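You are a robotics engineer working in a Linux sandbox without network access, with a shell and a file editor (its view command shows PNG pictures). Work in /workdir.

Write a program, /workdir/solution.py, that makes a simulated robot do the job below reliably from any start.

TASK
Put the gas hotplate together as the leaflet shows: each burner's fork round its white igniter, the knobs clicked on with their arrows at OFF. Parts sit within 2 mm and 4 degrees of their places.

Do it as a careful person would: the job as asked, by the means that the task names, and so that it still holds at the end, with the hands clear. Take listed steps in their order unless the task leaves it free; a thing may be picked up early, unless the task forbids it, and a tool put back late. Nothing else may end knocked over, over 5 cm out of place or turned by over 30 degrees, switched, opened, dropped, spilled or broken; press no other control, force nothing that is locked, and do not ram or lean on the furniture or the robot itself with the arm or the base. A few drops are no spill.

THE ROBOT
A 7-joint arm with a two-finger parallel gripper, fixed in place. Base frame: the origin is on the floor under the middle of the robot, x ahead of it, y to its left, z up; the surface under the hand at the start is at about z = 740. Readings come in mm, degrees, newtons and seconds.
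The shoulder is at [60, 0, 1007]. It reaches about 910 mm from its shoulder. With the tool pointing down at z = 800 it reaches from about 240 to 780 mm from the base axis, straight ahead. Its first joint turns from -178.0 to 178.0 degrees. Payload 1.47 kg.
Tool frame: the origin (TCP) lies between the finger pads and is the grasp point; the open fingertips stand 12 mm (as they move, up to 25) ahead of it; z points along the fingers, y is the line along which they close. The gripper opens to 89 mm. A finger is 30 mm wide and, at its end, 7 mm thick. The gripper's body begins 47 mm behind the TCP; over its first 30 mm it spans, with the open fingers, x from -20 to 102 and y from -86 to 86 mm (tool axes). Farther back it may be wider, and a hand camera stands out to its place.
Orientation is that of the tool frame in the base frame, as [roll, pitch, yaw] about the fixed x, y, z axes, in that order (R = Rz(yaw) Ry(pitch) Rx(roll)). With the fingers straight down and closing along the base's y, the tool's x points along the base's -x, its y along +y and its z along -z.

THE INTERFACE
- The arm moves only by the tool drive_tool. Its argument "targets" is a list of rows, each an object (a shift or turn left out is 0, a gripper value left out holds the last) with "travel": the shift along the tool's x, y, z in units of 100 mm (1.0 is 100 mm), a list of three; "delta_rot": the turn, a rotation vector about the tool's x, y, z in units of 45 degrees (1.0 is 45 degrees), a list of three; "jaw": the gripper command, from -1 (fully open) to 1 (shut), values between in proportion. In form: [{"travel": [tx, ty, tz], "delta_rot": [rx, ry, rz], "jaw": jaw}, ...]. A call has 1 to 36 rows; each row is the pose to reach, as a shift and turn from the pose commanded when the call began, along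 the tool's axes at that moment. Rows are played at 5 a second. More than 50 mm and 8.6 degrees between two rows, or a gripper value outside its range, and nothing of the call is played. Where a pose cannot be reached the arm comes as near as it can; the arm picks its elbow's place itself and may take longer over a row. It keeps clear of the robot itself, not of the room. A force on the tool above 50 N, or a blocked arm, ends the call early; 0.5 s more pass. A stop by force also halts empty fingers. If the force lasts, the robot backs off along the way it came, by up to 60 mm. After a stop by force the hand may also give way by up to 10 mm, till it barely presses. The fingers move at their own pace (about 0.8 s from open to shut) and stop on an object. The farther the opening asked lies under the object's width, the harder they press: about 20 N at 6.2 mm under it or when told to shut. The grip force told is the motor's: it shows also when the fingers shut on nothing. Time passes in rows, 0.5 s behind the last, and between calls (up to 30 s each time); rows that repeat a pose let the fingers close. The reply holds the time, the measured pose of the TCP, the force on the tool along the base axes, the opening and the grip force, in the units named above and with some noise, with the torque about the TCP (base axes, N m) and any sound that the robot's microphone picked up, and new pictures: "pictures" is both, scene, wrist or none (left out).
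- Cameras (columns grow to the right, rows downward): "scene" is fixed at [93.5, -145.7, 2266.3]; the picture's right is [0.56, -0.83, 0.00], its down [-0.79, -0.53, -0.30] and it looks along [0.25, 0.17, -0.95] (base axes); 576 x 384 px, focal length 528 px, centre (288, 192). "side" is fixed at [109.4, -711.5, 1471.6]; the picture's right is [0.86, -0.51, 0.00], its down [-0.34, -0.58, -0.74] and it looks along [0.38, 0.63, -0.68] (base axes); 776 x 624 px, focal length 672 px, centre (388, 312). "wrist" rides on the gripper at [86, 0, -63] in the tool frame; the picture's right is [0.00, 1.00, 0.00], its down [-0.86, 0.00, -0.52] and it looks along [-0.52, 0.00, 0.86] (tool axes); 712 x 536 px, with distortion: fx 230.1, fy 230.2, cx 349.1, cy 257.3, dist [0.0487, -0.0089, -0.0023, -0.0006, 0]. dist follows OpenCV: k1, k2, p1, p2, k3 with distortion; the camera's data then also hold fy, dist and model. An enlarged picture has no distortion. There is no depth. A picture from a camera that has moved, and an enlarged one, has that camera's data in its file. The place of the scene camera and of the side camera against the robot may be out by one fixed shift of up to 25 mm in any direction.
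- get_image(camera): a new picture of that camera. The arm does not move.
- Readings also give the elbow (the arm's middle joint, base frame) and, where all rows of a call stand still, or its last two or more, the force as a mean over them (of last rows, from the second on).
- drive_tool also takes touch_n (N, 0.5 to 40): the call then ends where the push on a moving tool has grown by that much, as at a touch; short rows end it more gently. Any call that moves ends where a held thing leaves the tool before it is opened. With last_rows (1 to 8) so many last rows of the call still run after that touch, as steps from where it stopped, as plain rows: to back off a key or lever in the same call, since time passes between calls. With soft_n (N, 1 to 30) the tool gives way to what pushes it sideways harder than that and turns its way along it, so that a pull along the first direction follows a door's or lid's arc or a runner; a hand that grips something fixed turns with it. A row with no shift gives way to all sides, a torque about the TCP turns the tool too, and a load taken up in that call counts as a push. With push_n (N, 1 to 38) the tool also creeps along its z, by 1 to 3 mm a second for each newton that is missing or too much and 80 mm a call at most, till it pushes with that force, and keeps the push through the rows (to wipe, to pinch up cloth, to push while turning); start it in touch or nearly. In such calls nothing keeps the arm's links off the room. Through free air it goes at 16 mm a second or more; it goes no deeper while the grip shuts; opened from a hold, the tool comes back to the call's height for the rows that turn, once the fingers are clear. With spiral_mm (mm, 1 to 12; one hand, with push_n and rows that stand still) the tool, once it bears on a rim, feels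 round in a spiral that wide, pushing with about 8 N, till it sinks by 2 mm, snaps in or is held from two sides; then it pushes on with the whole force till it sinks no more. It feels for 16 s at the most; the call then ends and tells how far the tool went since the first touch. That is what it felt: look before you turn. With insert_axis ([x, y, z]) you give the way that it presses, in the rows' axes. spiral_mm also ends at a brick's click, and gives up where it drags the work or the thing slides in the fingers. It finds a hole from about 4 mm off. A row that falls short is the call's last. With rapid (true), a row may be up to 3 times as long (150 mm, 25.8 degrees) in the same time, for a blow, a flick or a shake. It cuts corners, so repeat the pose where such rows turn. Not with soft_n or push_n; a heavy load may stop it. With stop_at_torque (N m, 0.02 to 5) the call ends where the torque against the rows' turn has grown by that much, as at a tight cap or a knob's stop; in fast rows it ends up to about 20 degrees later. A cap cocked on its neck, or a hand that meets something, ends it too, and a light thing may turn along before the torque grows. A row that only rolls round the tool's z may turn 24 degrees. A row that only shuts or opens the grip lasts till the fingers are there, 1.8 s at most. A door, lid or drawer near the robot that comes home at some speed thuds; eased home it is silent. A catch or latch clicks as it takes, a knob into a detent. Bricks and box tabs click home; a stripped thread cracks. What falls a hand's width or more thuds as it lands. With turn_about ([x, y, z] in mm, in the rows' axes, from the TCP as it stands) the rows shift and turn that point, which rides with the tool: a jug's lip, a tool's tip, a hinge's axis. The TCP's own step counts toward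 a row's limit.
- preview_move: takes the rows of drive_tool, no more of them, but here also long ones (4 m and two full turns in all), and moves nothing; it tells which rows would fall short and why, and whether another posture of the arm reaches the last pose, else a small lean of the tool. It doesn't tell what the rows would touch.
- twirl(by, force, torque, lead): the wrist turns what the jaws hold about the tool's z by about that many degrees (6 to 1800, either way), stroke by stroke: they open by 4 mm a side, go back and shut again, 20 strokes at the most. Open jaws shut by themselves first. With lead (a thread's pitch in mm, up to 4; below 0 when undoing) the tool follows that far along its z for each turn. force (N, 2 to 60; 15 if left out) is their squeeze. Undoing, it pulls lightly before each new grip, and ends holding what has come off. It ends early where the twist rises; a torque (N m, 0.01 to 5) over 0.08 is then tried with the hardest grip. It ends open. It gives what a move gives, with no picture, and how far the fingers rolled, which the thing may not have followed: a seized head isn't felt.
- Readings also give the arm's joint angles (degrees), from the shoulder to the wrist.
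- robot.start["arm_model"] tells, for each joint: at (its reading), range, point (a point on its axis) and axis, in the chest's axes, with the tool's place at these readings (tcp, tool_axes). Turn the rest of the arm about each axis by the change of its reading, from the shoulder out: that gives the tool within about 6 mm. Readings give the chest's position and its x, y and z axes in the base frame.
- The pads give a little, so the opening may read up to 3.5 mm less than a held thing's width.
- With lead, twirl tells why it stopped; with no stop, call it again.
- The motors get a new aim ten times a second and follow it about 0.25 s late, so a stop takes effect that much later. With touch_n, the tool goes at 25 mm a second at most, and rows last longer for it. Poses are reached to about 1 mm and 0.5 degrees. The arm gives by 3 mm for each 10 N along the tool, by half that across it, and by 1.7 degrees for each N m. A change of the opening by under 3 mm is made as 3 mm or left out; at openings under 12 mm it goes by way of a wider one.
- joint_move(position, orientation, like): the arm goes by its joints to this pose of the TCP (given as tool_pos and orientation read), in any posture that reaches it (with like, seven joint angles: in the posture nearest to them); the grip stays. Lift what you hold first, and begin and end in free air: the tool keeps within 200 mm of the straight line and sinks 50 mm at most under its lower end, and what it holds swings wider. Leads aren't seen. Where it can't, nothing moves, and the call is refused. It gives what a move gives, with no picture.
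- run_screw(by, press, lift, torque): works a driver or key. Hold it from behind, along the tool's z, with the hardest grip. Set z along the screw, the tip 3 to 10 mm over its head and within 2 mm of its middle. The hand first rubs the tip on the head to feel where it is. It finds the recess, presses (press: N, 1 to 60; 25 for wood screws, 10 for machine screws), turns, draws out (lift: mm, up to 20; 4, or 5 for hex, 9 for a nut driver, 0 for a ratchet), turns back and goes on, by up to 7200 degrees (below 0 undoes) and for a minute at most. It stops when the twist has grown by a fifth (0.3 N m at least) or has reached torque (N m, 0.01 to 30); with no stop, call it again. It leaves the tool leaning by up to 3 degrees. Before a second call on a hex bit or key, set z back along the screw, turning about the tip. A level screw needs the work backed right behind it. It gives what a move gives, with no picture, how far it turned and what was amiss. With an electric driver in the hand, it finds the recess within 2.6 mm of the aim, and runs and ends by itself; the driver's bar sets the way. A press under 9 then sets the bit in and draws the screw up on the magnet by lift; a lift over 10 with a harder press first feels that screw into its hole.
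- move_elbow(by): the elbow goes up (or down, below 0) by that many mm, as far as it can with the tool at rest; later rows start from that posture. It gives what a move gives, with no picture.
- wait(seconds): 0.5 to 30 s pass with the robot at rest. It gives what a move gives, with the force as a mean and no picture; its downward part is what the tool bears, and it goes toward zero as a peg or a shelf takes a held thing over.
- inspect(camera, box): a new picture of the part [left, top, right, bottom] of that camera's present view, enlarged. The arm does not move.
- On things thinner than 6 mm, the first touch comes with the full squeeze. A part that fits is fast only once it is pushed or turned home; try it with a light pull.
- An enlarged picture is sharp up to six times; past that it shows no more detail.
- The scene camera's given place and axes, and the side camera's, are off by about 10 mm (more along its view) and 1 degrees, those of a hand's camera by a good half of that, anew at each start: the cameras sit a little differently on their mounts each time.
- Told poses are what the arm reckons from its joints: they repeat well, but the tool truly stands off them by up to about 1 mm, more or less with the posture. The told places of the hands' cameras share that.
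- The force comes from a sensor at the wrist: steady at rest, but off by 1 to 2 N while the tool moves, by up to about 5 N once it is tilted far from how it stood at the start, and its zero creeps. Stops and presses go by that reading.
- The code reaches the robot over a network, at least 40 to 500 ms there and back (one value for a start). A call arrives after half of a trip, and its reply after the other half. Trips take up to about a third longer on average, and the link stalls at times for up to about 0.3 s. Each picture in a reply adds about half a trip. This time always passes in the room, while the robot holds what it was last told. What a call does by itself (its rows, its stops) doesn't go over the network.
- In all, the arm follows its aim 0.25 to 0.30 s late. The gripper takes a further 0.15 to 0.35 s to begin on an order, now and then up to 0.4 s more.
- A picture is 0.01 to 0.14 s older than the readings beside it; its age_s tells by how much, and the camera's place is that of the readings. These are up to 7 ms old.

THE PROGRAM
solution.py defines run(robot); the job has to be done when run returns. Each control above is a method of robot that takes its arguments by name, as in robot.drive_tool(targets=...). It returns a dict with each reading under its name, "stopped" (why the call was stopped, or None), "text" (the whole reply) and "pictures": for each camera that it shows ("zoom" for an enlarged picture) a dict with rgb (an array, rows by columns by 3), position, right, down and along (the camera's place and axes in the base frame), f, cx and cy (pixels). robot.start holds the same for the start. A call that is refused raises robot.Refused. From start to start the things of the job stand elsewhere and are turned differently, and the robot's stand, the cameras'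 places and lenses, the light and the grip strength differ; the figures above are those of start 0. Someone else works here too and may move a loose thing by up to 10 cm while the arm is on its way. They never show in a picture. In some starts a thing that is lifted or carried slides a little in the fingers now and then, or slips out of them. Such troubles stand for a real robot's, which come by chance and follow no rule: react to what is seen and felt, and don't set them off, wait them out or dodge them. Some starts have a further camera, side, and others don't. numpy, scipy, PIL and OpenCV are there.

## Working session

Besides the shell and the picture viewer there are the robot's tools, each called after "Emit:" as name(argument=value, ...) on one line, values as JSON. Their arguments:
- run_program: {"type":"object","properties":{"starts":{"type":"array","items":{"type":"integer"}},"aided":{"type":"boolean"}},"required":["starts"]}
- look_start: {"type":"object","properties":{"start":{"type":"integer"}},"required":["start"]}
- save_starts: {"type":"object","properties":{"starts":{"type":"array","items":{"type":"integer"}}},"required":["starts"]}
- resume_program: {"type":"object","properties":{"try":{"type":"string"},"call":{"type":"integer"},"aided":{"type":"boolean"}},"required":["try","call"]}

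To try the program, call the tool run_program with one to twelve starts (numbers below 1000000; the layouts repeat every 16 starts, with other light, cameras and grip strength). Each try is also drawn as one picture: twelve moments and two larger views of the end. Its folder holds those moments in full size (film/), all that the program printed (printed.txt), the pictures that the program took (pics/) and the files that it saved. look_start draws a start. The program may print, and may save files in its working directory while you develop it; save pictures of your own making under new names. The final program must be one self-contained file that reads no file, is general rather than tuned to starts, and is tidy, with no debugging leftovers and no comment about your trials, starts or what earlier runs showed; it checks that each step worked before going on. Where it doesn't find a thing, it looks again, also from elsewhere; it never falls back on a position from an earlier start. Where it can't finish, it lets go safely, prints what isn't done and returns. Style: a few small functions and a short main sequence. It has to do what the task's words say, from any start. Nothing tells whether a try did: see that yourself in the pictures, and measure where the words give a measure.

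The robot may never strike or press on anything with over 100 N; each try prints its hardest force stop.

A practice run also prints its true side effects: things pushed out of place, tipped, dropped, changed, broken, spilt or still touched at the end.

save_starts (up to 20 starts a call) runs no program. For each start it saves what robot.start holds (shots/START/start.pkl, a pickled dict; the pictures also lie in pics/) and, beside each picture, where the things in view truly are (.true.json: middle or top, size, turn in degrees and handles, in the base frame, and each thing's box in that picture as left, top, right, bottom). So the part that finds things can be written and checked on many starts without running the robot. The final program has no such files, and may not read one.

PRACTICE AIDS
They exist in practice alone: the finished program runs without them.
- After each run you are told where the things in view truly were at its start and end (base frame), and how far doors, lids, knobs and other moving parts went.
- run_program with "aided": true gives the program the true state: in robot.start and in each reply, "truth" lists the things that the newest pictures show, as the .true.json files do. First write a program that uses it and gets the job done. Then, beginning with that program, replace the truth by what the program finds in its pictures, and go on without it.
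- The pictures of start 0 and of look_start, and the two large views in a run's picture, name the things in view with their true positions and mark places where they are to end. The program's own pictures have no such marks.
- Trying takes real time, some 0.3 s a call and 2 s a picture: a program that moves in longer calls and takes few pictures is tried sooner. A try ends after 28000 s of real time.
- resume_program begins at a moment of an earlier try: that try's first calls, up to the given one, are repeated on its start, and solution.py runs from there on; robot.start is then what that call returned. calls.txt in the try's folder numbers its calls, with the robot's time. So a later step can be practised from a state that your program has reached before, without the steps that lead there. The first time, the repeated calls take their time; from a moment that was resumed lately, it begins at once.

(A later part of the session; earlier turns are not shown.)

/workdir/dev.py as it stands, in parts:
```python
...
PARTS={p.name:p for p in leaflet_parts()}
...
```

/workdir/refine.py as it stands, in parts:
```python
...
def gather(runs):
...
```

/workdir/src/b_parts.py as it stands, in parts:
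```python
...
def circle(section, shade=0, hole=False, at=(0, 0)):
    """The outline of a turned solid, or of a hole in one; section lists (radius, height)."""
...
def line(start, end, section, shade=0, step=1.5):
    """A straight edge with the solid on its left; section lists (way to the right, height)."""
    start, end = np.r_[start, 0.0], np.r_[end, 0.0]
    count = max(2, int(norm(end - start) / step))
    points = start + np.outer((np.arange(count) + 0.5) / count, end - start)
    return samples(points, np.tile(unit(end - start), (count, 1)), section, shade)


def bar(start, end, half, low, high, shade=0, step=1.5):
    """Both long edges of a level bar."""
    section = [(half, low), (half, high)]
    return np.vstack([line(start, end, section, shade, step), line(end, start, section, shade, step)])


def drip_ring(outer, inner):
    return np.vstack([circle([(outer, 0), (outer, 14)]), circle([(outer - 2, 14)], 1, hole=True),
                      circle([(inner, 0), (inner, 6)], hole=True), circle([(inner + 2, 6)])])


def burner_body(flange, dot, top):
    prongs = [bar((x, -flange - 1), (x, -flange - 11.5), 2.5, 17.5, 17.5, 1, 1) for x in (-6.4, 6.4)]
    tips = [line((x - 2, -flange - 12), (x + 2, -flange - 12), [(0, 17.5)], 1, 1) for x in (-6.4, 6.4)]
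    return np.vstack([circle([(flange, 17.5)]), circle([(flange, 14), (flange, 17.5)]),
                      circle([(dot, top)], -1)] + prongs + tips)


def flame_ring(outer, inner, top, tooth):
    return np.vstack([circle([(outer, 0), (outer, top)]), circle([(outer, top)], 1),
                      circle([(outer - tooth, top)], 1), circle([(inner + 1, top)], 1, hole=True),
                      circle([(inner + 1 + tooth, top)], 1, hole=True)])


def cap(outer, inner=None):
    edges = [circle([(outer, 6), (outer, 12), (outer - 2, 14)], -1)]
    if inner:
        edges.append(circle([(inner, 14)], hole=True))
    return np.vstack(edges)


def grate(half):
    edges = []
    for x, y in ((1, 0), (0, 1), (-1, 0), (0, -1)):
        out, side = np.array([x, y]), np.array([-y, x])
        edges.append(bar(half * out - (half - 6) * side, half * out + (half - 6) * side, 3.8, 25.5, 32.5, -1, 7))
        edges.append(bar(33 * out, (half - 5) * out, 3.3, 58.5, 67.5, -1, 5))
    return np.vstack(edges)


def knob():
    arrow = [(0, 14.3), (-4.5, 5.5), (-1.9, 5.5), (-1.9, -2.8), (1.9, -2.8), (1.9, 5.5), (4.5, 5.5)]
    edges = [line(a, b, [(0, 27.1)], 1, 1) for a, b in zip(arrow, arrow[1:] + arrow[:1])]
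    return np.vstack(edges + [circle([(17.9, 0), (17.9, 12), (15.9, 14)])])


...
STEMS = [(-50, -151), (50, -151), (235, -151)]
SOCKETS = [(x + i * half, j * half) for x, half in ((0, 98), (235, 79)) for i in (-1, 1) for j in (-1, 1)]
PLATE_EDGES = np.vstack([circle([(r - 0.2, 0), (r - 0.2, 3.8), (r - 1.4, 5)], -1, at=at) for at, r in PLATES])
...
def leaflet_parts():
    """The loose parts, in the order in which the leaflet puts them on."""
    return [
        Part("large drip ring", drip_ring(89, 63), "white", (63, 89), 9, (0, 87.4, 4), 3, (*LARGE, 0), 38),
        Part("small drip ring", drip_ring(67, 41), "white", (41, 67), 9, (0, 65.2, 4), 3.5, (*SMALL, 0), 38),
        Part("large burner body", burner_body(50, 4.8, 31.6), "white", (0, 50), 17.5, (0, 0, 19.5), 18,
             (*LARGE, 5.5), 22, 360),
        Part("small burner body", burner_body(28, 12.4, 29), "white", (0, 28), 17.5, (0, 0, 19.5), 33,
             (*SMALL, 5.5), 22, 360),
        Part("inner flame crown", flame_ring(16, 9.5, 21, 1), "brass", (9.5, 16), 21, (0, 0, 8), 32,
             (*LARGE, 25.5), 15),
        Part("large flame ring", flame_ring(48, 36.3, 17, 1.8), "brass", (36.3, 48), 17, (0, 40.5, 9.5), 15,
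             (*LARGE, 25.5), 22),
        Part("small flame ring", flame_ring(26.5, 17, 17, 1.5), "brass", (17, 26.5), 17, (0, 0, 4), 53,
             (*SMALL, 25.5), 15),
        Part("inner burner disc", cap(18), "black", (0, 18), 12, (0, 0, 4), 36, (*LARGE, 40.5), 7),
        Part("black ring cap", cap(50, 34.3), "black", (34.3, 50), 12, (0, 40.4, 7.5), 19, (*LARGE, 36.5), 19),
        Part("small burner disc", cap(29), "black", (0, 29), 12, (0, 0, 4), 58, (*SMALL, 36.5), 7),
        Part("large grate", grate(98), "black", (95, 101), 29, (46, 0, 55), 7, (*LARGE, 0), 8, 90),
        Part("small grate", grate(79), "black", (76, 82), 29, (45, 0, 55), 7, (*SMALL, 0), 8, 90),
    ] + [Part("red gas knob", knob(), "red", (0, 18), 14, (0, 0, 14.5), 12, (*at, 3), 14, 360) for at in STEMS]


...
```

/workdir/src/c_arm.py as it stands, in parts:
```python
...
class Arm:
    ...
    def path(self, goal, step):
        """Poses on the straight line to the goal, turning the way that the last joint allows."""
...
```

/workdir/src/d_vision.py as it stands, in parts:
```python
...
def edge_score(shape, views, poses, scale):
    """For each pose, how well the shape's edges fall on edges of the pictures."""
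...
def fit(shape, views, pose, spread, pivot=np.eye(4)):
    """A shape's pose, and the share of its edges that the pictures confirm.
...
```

View /workdir/v/a.png

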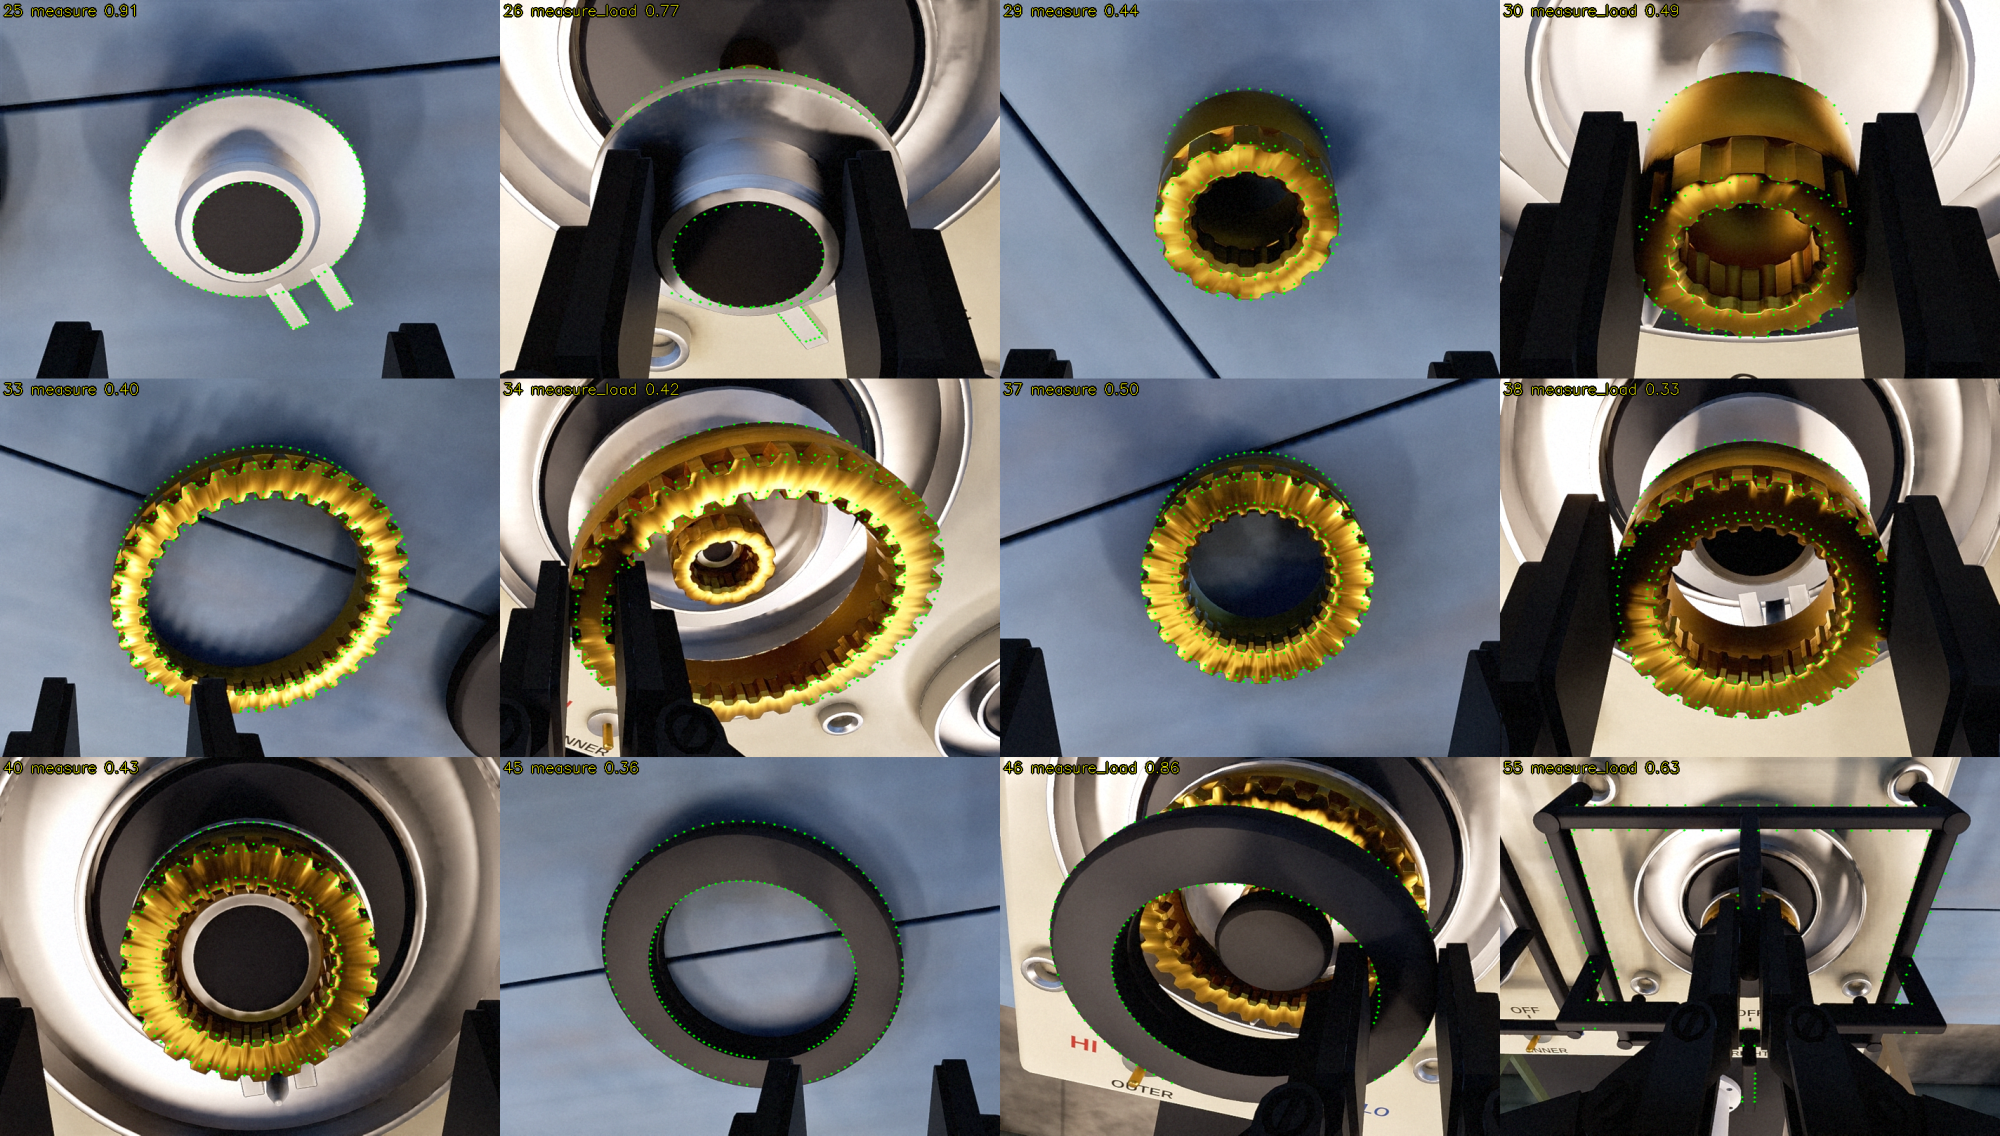

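```bash
cd /workdir && python - <<'E'
import re
p='src/b_parts.py'; s=open(p).read()
a=s.index('def drip_ring'); b=s.index('def knob')
s=s[:a]+'''def drip_ring(outer, inner):
    return np.vstack([circle([(outer, 0), (outer, 14)]), circle([(outer - 2, 14)], 1, hole=True),
                      circle([(inner, 0), (inner, 6.5)], hole=True), circle([(inner + 2, 6.5)])])


def burner_body(flange, dot, top):
    prongs = [bar((x, -flange - 1), (x, -flange - 11.5), 2.5, 17.8, 17.8, 1, 1) for x in (-6.4, 6.4)]
    tips = [line((x - 2, -flange - 12.1), (x + 2, -flange - 12.1), [(0, 17.8)], 1, 1) for x in (-6.4, 6.4)]
    return np.vstack([circle([(flange, 17.8)]), circle([(flange, 14), (flange, 17.8)]),
                      circle([(dot, top)], -1)] + prongs + tips)


def flame_ring(outer, inner, top):
    return np.vstack([circle([(outer, 0), (outer, top)]), circle([(outer, top)]), circle([(outer - 0.05 * outer, top)]),
                      circle([(inner, top)], hole=True), circle([(inner, 0), (inner, top)], hole=True)])


def cap(outer, inner=None):
    edges = [circle([(outer, 6), (outer, 12), (outer - 2, 14)], -1)]
    if inner:
        edges.append(circle([(inner, 14)], hole=True))
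    return np.vstack(edges)


def grate(half):
    rod = [(3.7 * np.cos(angle), 29 + 3.7 * np.sin(angle)) for angle in np.radians([-45, -15, 15, 45])]
    edges = []
    for x, y in ((1, 0), (0, 1), (-1, 0), (0, -1)):
        out, side = np.array([x, y]), np.array([-y, x])
        ends = [half * out - (half - 6) * side, half * out + (half - 6) * side]
        edges += [line(*ends, rod, -1, 7), line(*ends[::-1], rod, -1, 7),
                  bar(33 * out, (half - 5) * out, 3.3, 58, 66.6, -1, 5)]
    return np.vstack(edges)


'''+s[b:]
s=s.replace('drip_ring(89, 63)','drip_ring(89, 62.5)').replace('drip_ring(67, 41)','drip_ring(67.2, 41)')
s=s.replace('burner_body(50, 4.8, 31.6)','burner_body(50, 4.9, 31)').replace('burner_body(28, 12.4, 29)','burner_body(28, 12.5, 28.7)')
s=s.replace('flame_ring(16, 9.5, 21, 1)','flame_ring(15.8, 10.6, 21)').replace('flame_ring(48, 36.3, 17, 1.8)','flame_ring(48.1, 37.3, 17)').replace('flame_ring(26.5, 17, 17, 1.5)','flame_ring(26.9, 18.2, 17)')
s=s.replace('cap(50, 34.3)','cap(50.8, 35)').replace('grate(98)','grate(97.5)').replace('grate(79)','grate(78.5)')
s=s.replace('((0, 98), (235, 79))','((0, 97.5), (235, 78.5))')
open(p,'w').write(s)
E
python refine.py 011 flame grate cap drip body disc | fold -w 220
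```

```text
large drip ring 6 q 0.56 (89.0,0.0|0)->(89.43,-0.37) n101 q0.5; (89.0,14.0|0)->(89.01,13.99) n327 q0.6; (-87.0,14.0|1)->(-86.95,13.94) n427 q0.6; (-62.5,0.0|0)->(-62.42,0.45) n419 q0.4; (-62.5,6.5|0)->(-62.26,7.55) n163 
q0.9; (64.5,6.5|0)->(64.48,6.40) n571 q0.5;
small drip ring 6 q 0.66 (67.2,0.0|0)->(66.87,-0.00) n103 q0.5; (67.2,14.0|0)->(67.83,12.73) n383 q0.5; (-65.2,14.0|1)->(-65.61,13.78) n495 q0.8; (-41.0,0.0|0)->(-42.09,-0.35) n355 q0.6; (-41.0,6.5|0)->(-40.83,7.68) n221
 q1.0; (43.0,6.5|0)->(42.66,6.73) n564 q0.5;
large burner body 7 q 0.95 (50.0,17.8|0)->(50.04,18.04) n581 q1.0; (50.0,14.0|0)->(49.44,14.23) n33 q0.8; (50.0,17.8|0)->(50.04,18.04) n548 q1.0; (4.9,31.0|-1)->(4.93,30.99) n217 q0.9; (8.9,17.8|1)->(8.91,17.28) n107 q1.
0; (-3.9,17.8|1)->(-3.94,18.25) n109 q1.0; (62.1,17.8|1)->(62.06,17.82) n36 q0.9;
small burner body 7 q 0.91 (28.0,17.8|0)->(28.07,17.90) n466 q0.9; (28.0,14.0|0)->(27.60,14.07) n125 q0.9; (28.0,17.8|0)->(28.09,17.84) n349 q0.9; (12.5,28.7|-1)->(12.51,28.78) n266 q0.9; (8.9,17.8|1)->(8.97,17.73) n110 
q1.0; (-3.9,17.8|1)->(-3.90,17.97) n110 q1.0; (40.1,17.8|1)->(40.17,17.71) n44 q0.8;
inner flame crown 6 q 0.65 (15.8,0.0|0)->(15.80,-0.37) n109 q0.8; (15.8,21.0|0)->(15.87,20.88) n140 q0.7; (15.8,21.0|0)->(15.88,20.88) n242 q0.6; (15.0,21.0|0)->(15.84,20.94) n233 q0.6; (-10.6,21.0|0)->(-10.64,20.76) n19
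2 q0.7; (-10.6,0.0|0)->(-9.66,1.18) n115 q0.5; (-10.6,21.0|0)->(-10.62,20.70) n77 q0.6;
large flame ring 6 q 0.48 (48.1,0.0|0)->(48.39,0.24) n142 q0.8; (48.1,17.0|0)->(48.69,17.29) n369 q0.5; (48.1,17.0|0)->(48.77,17.15) n511 q0.5; (45.7,17.0|0)->(45.88,17.46) n529 q0.5; (-37.3,17.0|0)->(-37.38,17.49) n476 
q0.5; (-37.3,0.0|0)->(-38.33,-0.99) n325 q0.2; (-37.3,17.0|0)->(-37.29,17.27) n198 q0.5;
small flame ring 6 q 0.62 (26.9,0.0|0)->(26.89,0.01) n196 q0.8; (26.9,17.0|0)->(26.88,16.84) n265 q0.6; (26.9,17.0|0)->(26.94,16.75) n460 q0.6; (25.6,17.0|0)->(26.98,16.74) n439 q0.6; (-18.2,17.0|0)->(-18.17,16.85) n336 
q0.6; (-18.2,0.0|0)->(-17.36,0.81) n202 q0.6; (-18.2,17.0|0)->(-18.31,17.38) n134 q0.6;
inner burner disc 6 q 0.84 (18.0,6.0|-1)->(17.94,6.06) n114 q0.7; (18.0,12.0|-1)->(17.98,11.91) n136 q1.0; (16.0,14.0|-1)->(15.98,13.98) n39 q0.8;
black ring cap 6 q 0.89 (50.8,6.0|-1)->(50.79,6.32) n148 q0.8; (50.8,12.0|-1)->(50.78,12.09) n322 q1.0; (48.8,14.0|-1)->(48.77,13.98) n39 q1.0; (-35.0,14.0|0)->(-34.98,13.86) n496 q0.8;
small burner disc 6 q 0.88 (29.0,6.0|-1)->(29.01,5.97) n82 q0.8; (29.0,12.0|-1)->(28.87,12.18) n352 q0.9; (27.0,14.0|-1)->(27.01,14.00) n46 q1.0;
large grate 3 q 0.80 (101.1,28.0|-1)->(101.37,27.26) n104 q0.6; (101.1,30.0|-1)->(101.01,30.02) n55 q0.9; (100.1,31.6|-1)->(100.02,32.58) n106 q0.9; (-93.9,28.0|-1)->(-93.41,26.04) n212 q0.7; (-93.9,30.0|-1)->(-93.22,30.
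33) n52 q0.9; (3.3,58.0|-1)->(3.06,58.33) n88 q0.9; (3.3,66.6|-1)->(3.50,66.86) n132 q0.9;
small grate 6 q 0.80 (82.1,28.0|-1)->(82.57,27.22) n80 q0.8; (82.1,30.0|-1)->(81.77,30.32) n103 q0.9; (81.1,31.6|-1)->(81.14,32.04) n187 q0.7; (-75.9,26.4|-1)->(-74.88,25.03) n261 q0.8; (-74.9,30.0|-1)->(-74.56,30.92) n1
00 q0.9; (3.3,58.0|-1)->(3.07,57.43) n66 q0.8; (3.3,66.6|-1)->(3.42,66.26) n180 q0.7;
```

```bash
cd /workdir && python - <<'E'
p='src/b_parts.py'; s=open(p).read()
s=s.replace('''circle([(outer, top)]), circle([(outer - 0.05 * outer, top)]),
                      circle([(inner, top)], hole=True), circle([(inner, 0), (inner, top)], hole=True)])''','''circle([(outer, top)]),
                      circle([(inner, top)], hole=True), circle([(inner - 1.2, 0), (inner, top)], hole=True)])''')
s=s.replace('circle([(inner, 0), (inner, 6.5)], hole=True), circle([(inner + 2, 6.5)])','circle([(inner + 1.2, 0), (inner, 7.5)], hole=True), circle([(inner + 2, 6.5)])')
s=s.replace('drip_ring(89, 62.5)','drip_ring(89, 62.4)').replace('drip_ring(67.2, 41)','drip_ring(67.3, 40.8)').replace('flame_ring(48.1,','flame_ring(48.6,')
s=s.replace('3.7 * np.cos(angle), 29 + 3.7 * np.sin(angle)','4 * np.cos(angle), 29 + 4 * np.sin(angle)')
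open(p,'w').write(s)
E
python refine.py 011 flame drip | fold -w 220
```

```text
large drip ring 6 q 0.54 (89.0,0.0|0)->(89.32,-0.21) n99 q0.5; (89.0,14.0|0)->(88.99,14.15) n328 q0.6; (-87.0,14.0|1)->(-86.85,14.18) n426 q0.6; (-63.6,0.0|0)->(-64.04,-0.22) n369 q0.4; (-62.4,7.5|0)->(-62.27,8.05) n206 
q0.8; (64.4,6.5|0)->(64.38,6.63) n571 q0.5;
small drip ring 6 q 0.68 (67.3,0.0|0)->(67.66,-0.24) n115 q0.7; (67.3,14.0|0)->(67.99,12.87) n371 q0.5; (-65.3,14.0|1)->(-65.54,14.01) n495 q0.8; (-42.0,0.0|0)->(-42.02,-0.09) n358 q0.6; (-40.8,7.5|0)->(-40.81,7.97) n218
 q1.0; (42.8,6.5|0)->(42.50,6.98) n564 q0.6;
inner flame crown 6 q 0.66 (15.8,0.0|0)->(15.79,-0.19) n109 q0.8; (15.8,21.0|0)->(15.85,20.98) n140 q0.7; (15.8,21.0|0)->(15.87,20.98) n242 q0.7; (-10.6,21.0|0)->(-10.64,20.87) n192 q0.7; (-9.4,0.0|0)->(-9.75,0.39) n110 
q0.5; (-10.6,21.0|0)->(-10.61,20.90) n76 q0.6;
large flame ring 6 q 0.46 (48.6,0.0|0)->(48.41,0.22) n141 q0.8; (48.6,17.0|0)->(48.81,16.95) n371 q0.5; (48.6,17.0|0)->(48.86,16.88) n511 q0.5; (-37.3,17.0|0)->(-37.42,17.40) n482 q0.5; (-36.1,0.0|0)->(-36.52,-0.34) n364
 q0.2; (-37.3,17.0|0)->(-37.36,17.21) n160 q0.5;
small flame ring 6 q 0.63 (26.9,0.0|0)->(26.90,-0.22) n196 q0.8; (26.9,17.0|0)->(26.87,16.76) n265 q0.6; (26.9,17.0|0)->(26.97,16.60) n460 q0.6; (-18.2,17.0|0)->(-18.18,16.74) n336 q0.6; (-17.0,0.0|0)->(-17.09,1.16) n192
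 q0.6; (-18.2,17.0|0)->(-18.36,17.27) n120 q0.6;
```

View /workdir/v/a.png

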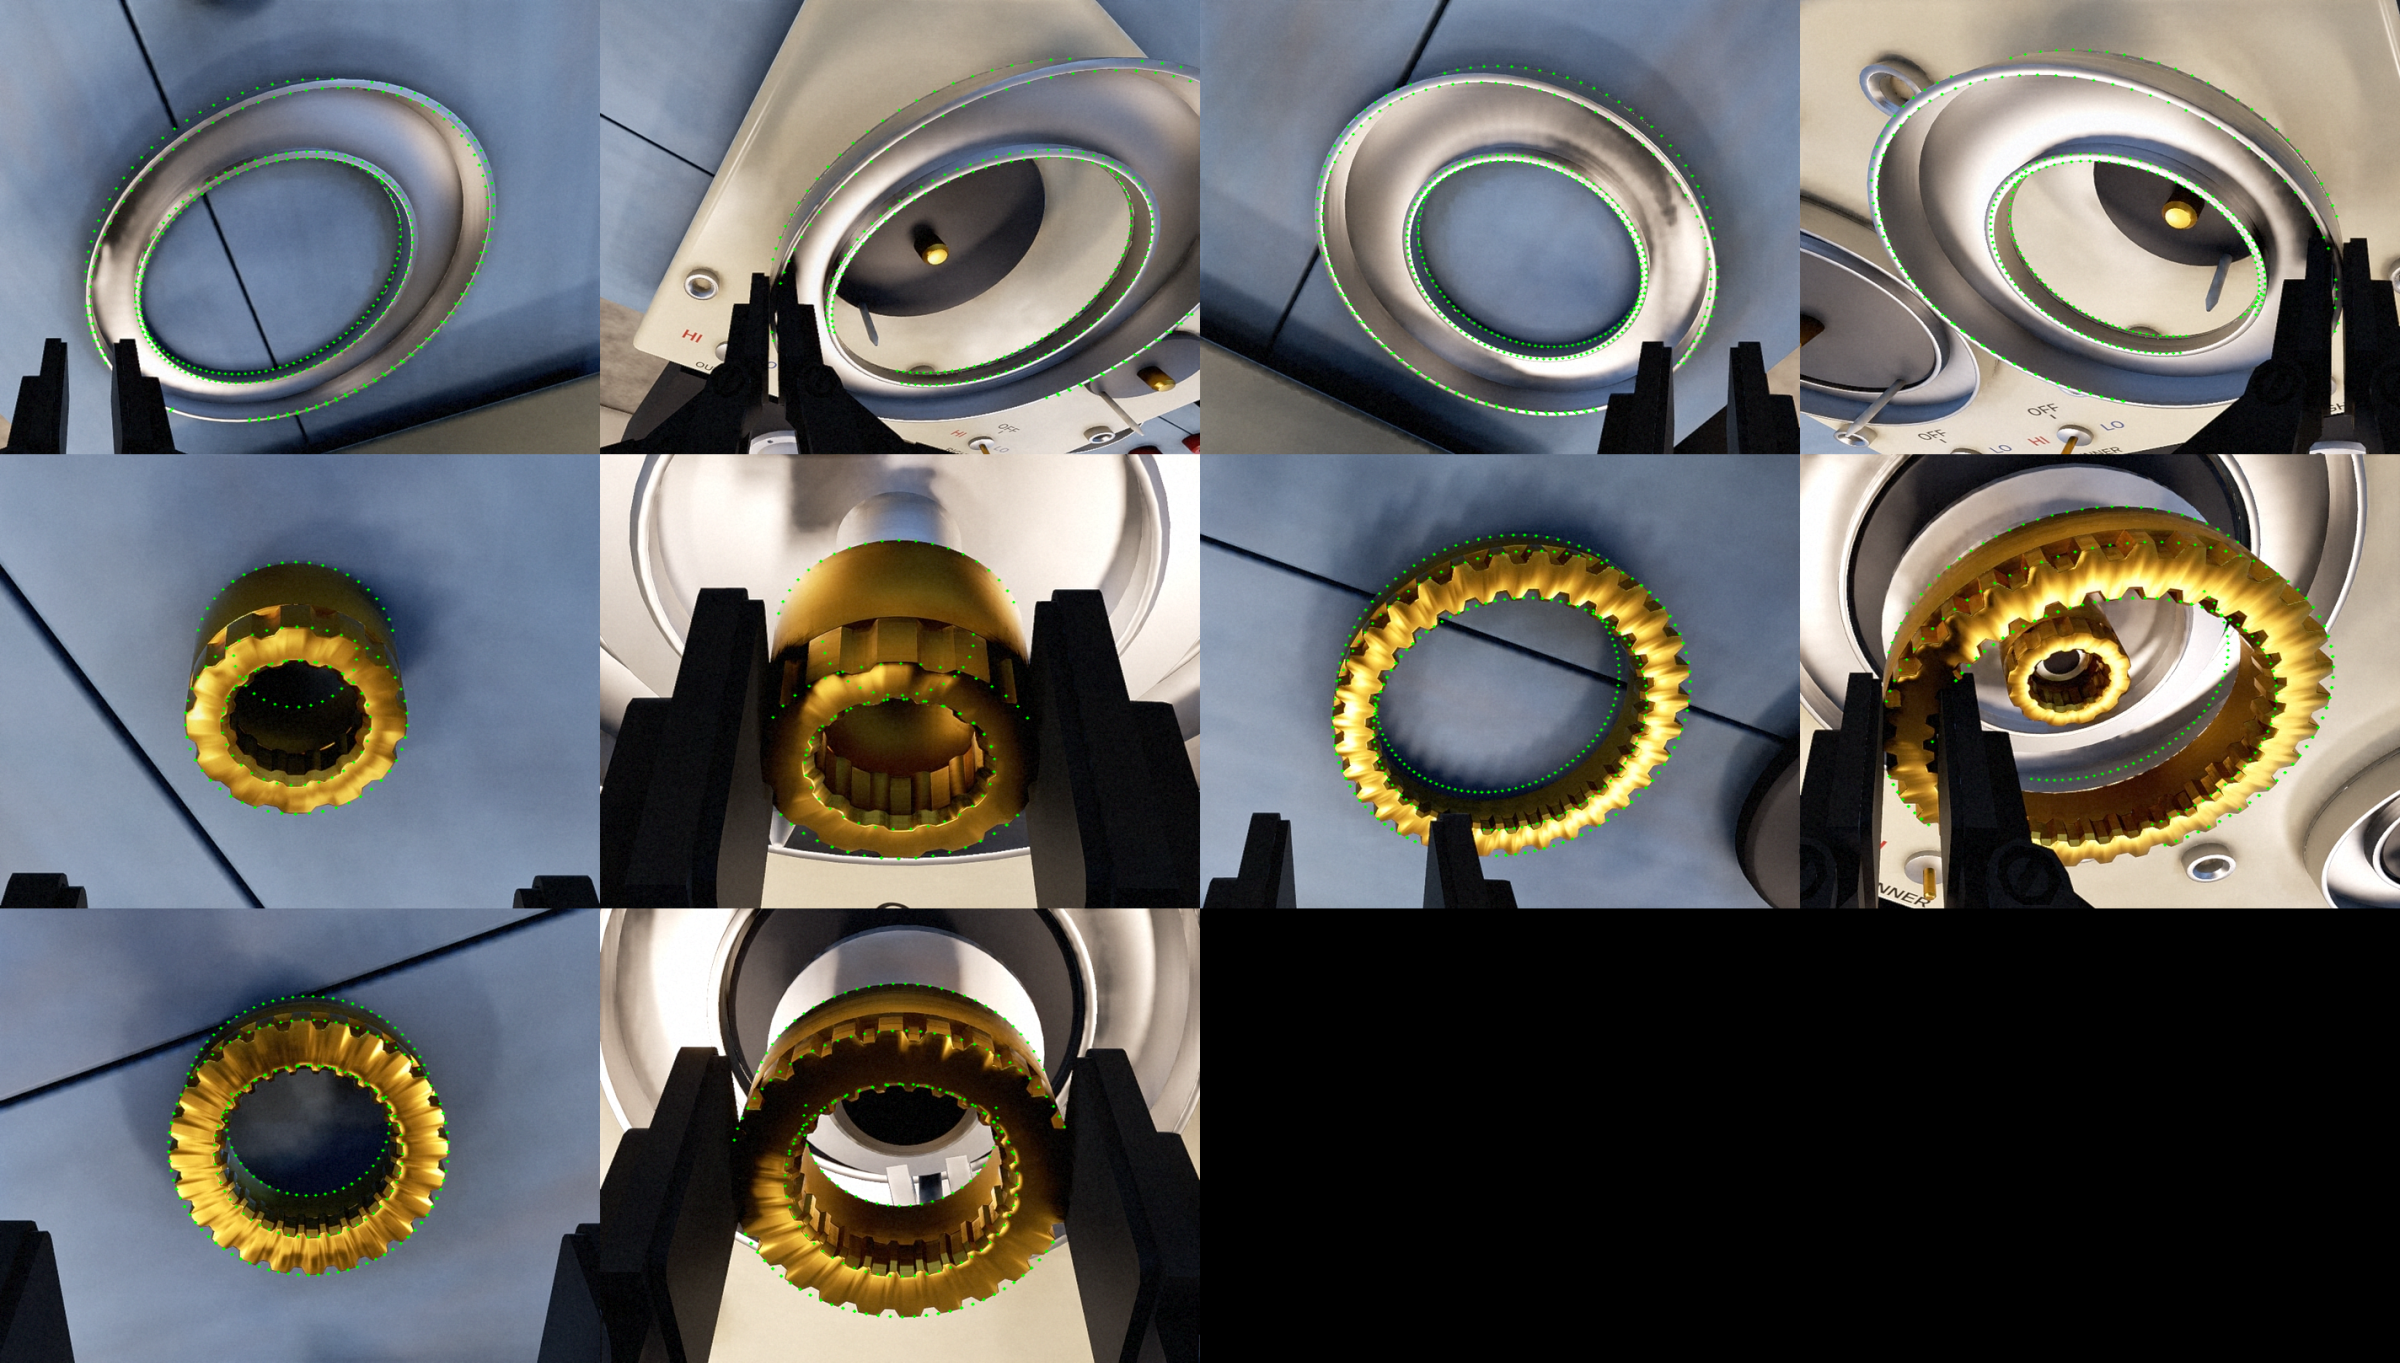

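```bash
cd /workdir && cat > /tmp/scan.py <<'E'
import sys; sys.path.insert(0,'/workdir')
from refine import *
obs=gather(['011'])['large flame ring']
sh=PARTS['large flame ring'].shape
P=[fit(sh[:303],[v],p,sp)[0] for v,p,sp in obs]
res=[]
for r in np.arange(34,46,.5):
    for z in np.arange(-1,9,.5):
        c=circle([(r,z),(37.3,17)],hole=True)
        res.append((sum(edge_score(c,[o[0]],p[None],.3)[0] for o,p in zip(obs,P)),r,z))
print(np.array(sorted(res)[::-1][:8]))
E
python /tmp/scan.py
```

```text
[[139.33  39.     1.  ]
 [137.9   38.5    1.5 ]
 [137.67  39.5    0.5 ]
 [137.21  39.     0.5 ]
 [136.25  38.5    1.  ]
 [134.91  39.5    0.  ]
 [134.57  38.     2.  ]
 [133.93  38.     1.5 ]]
```

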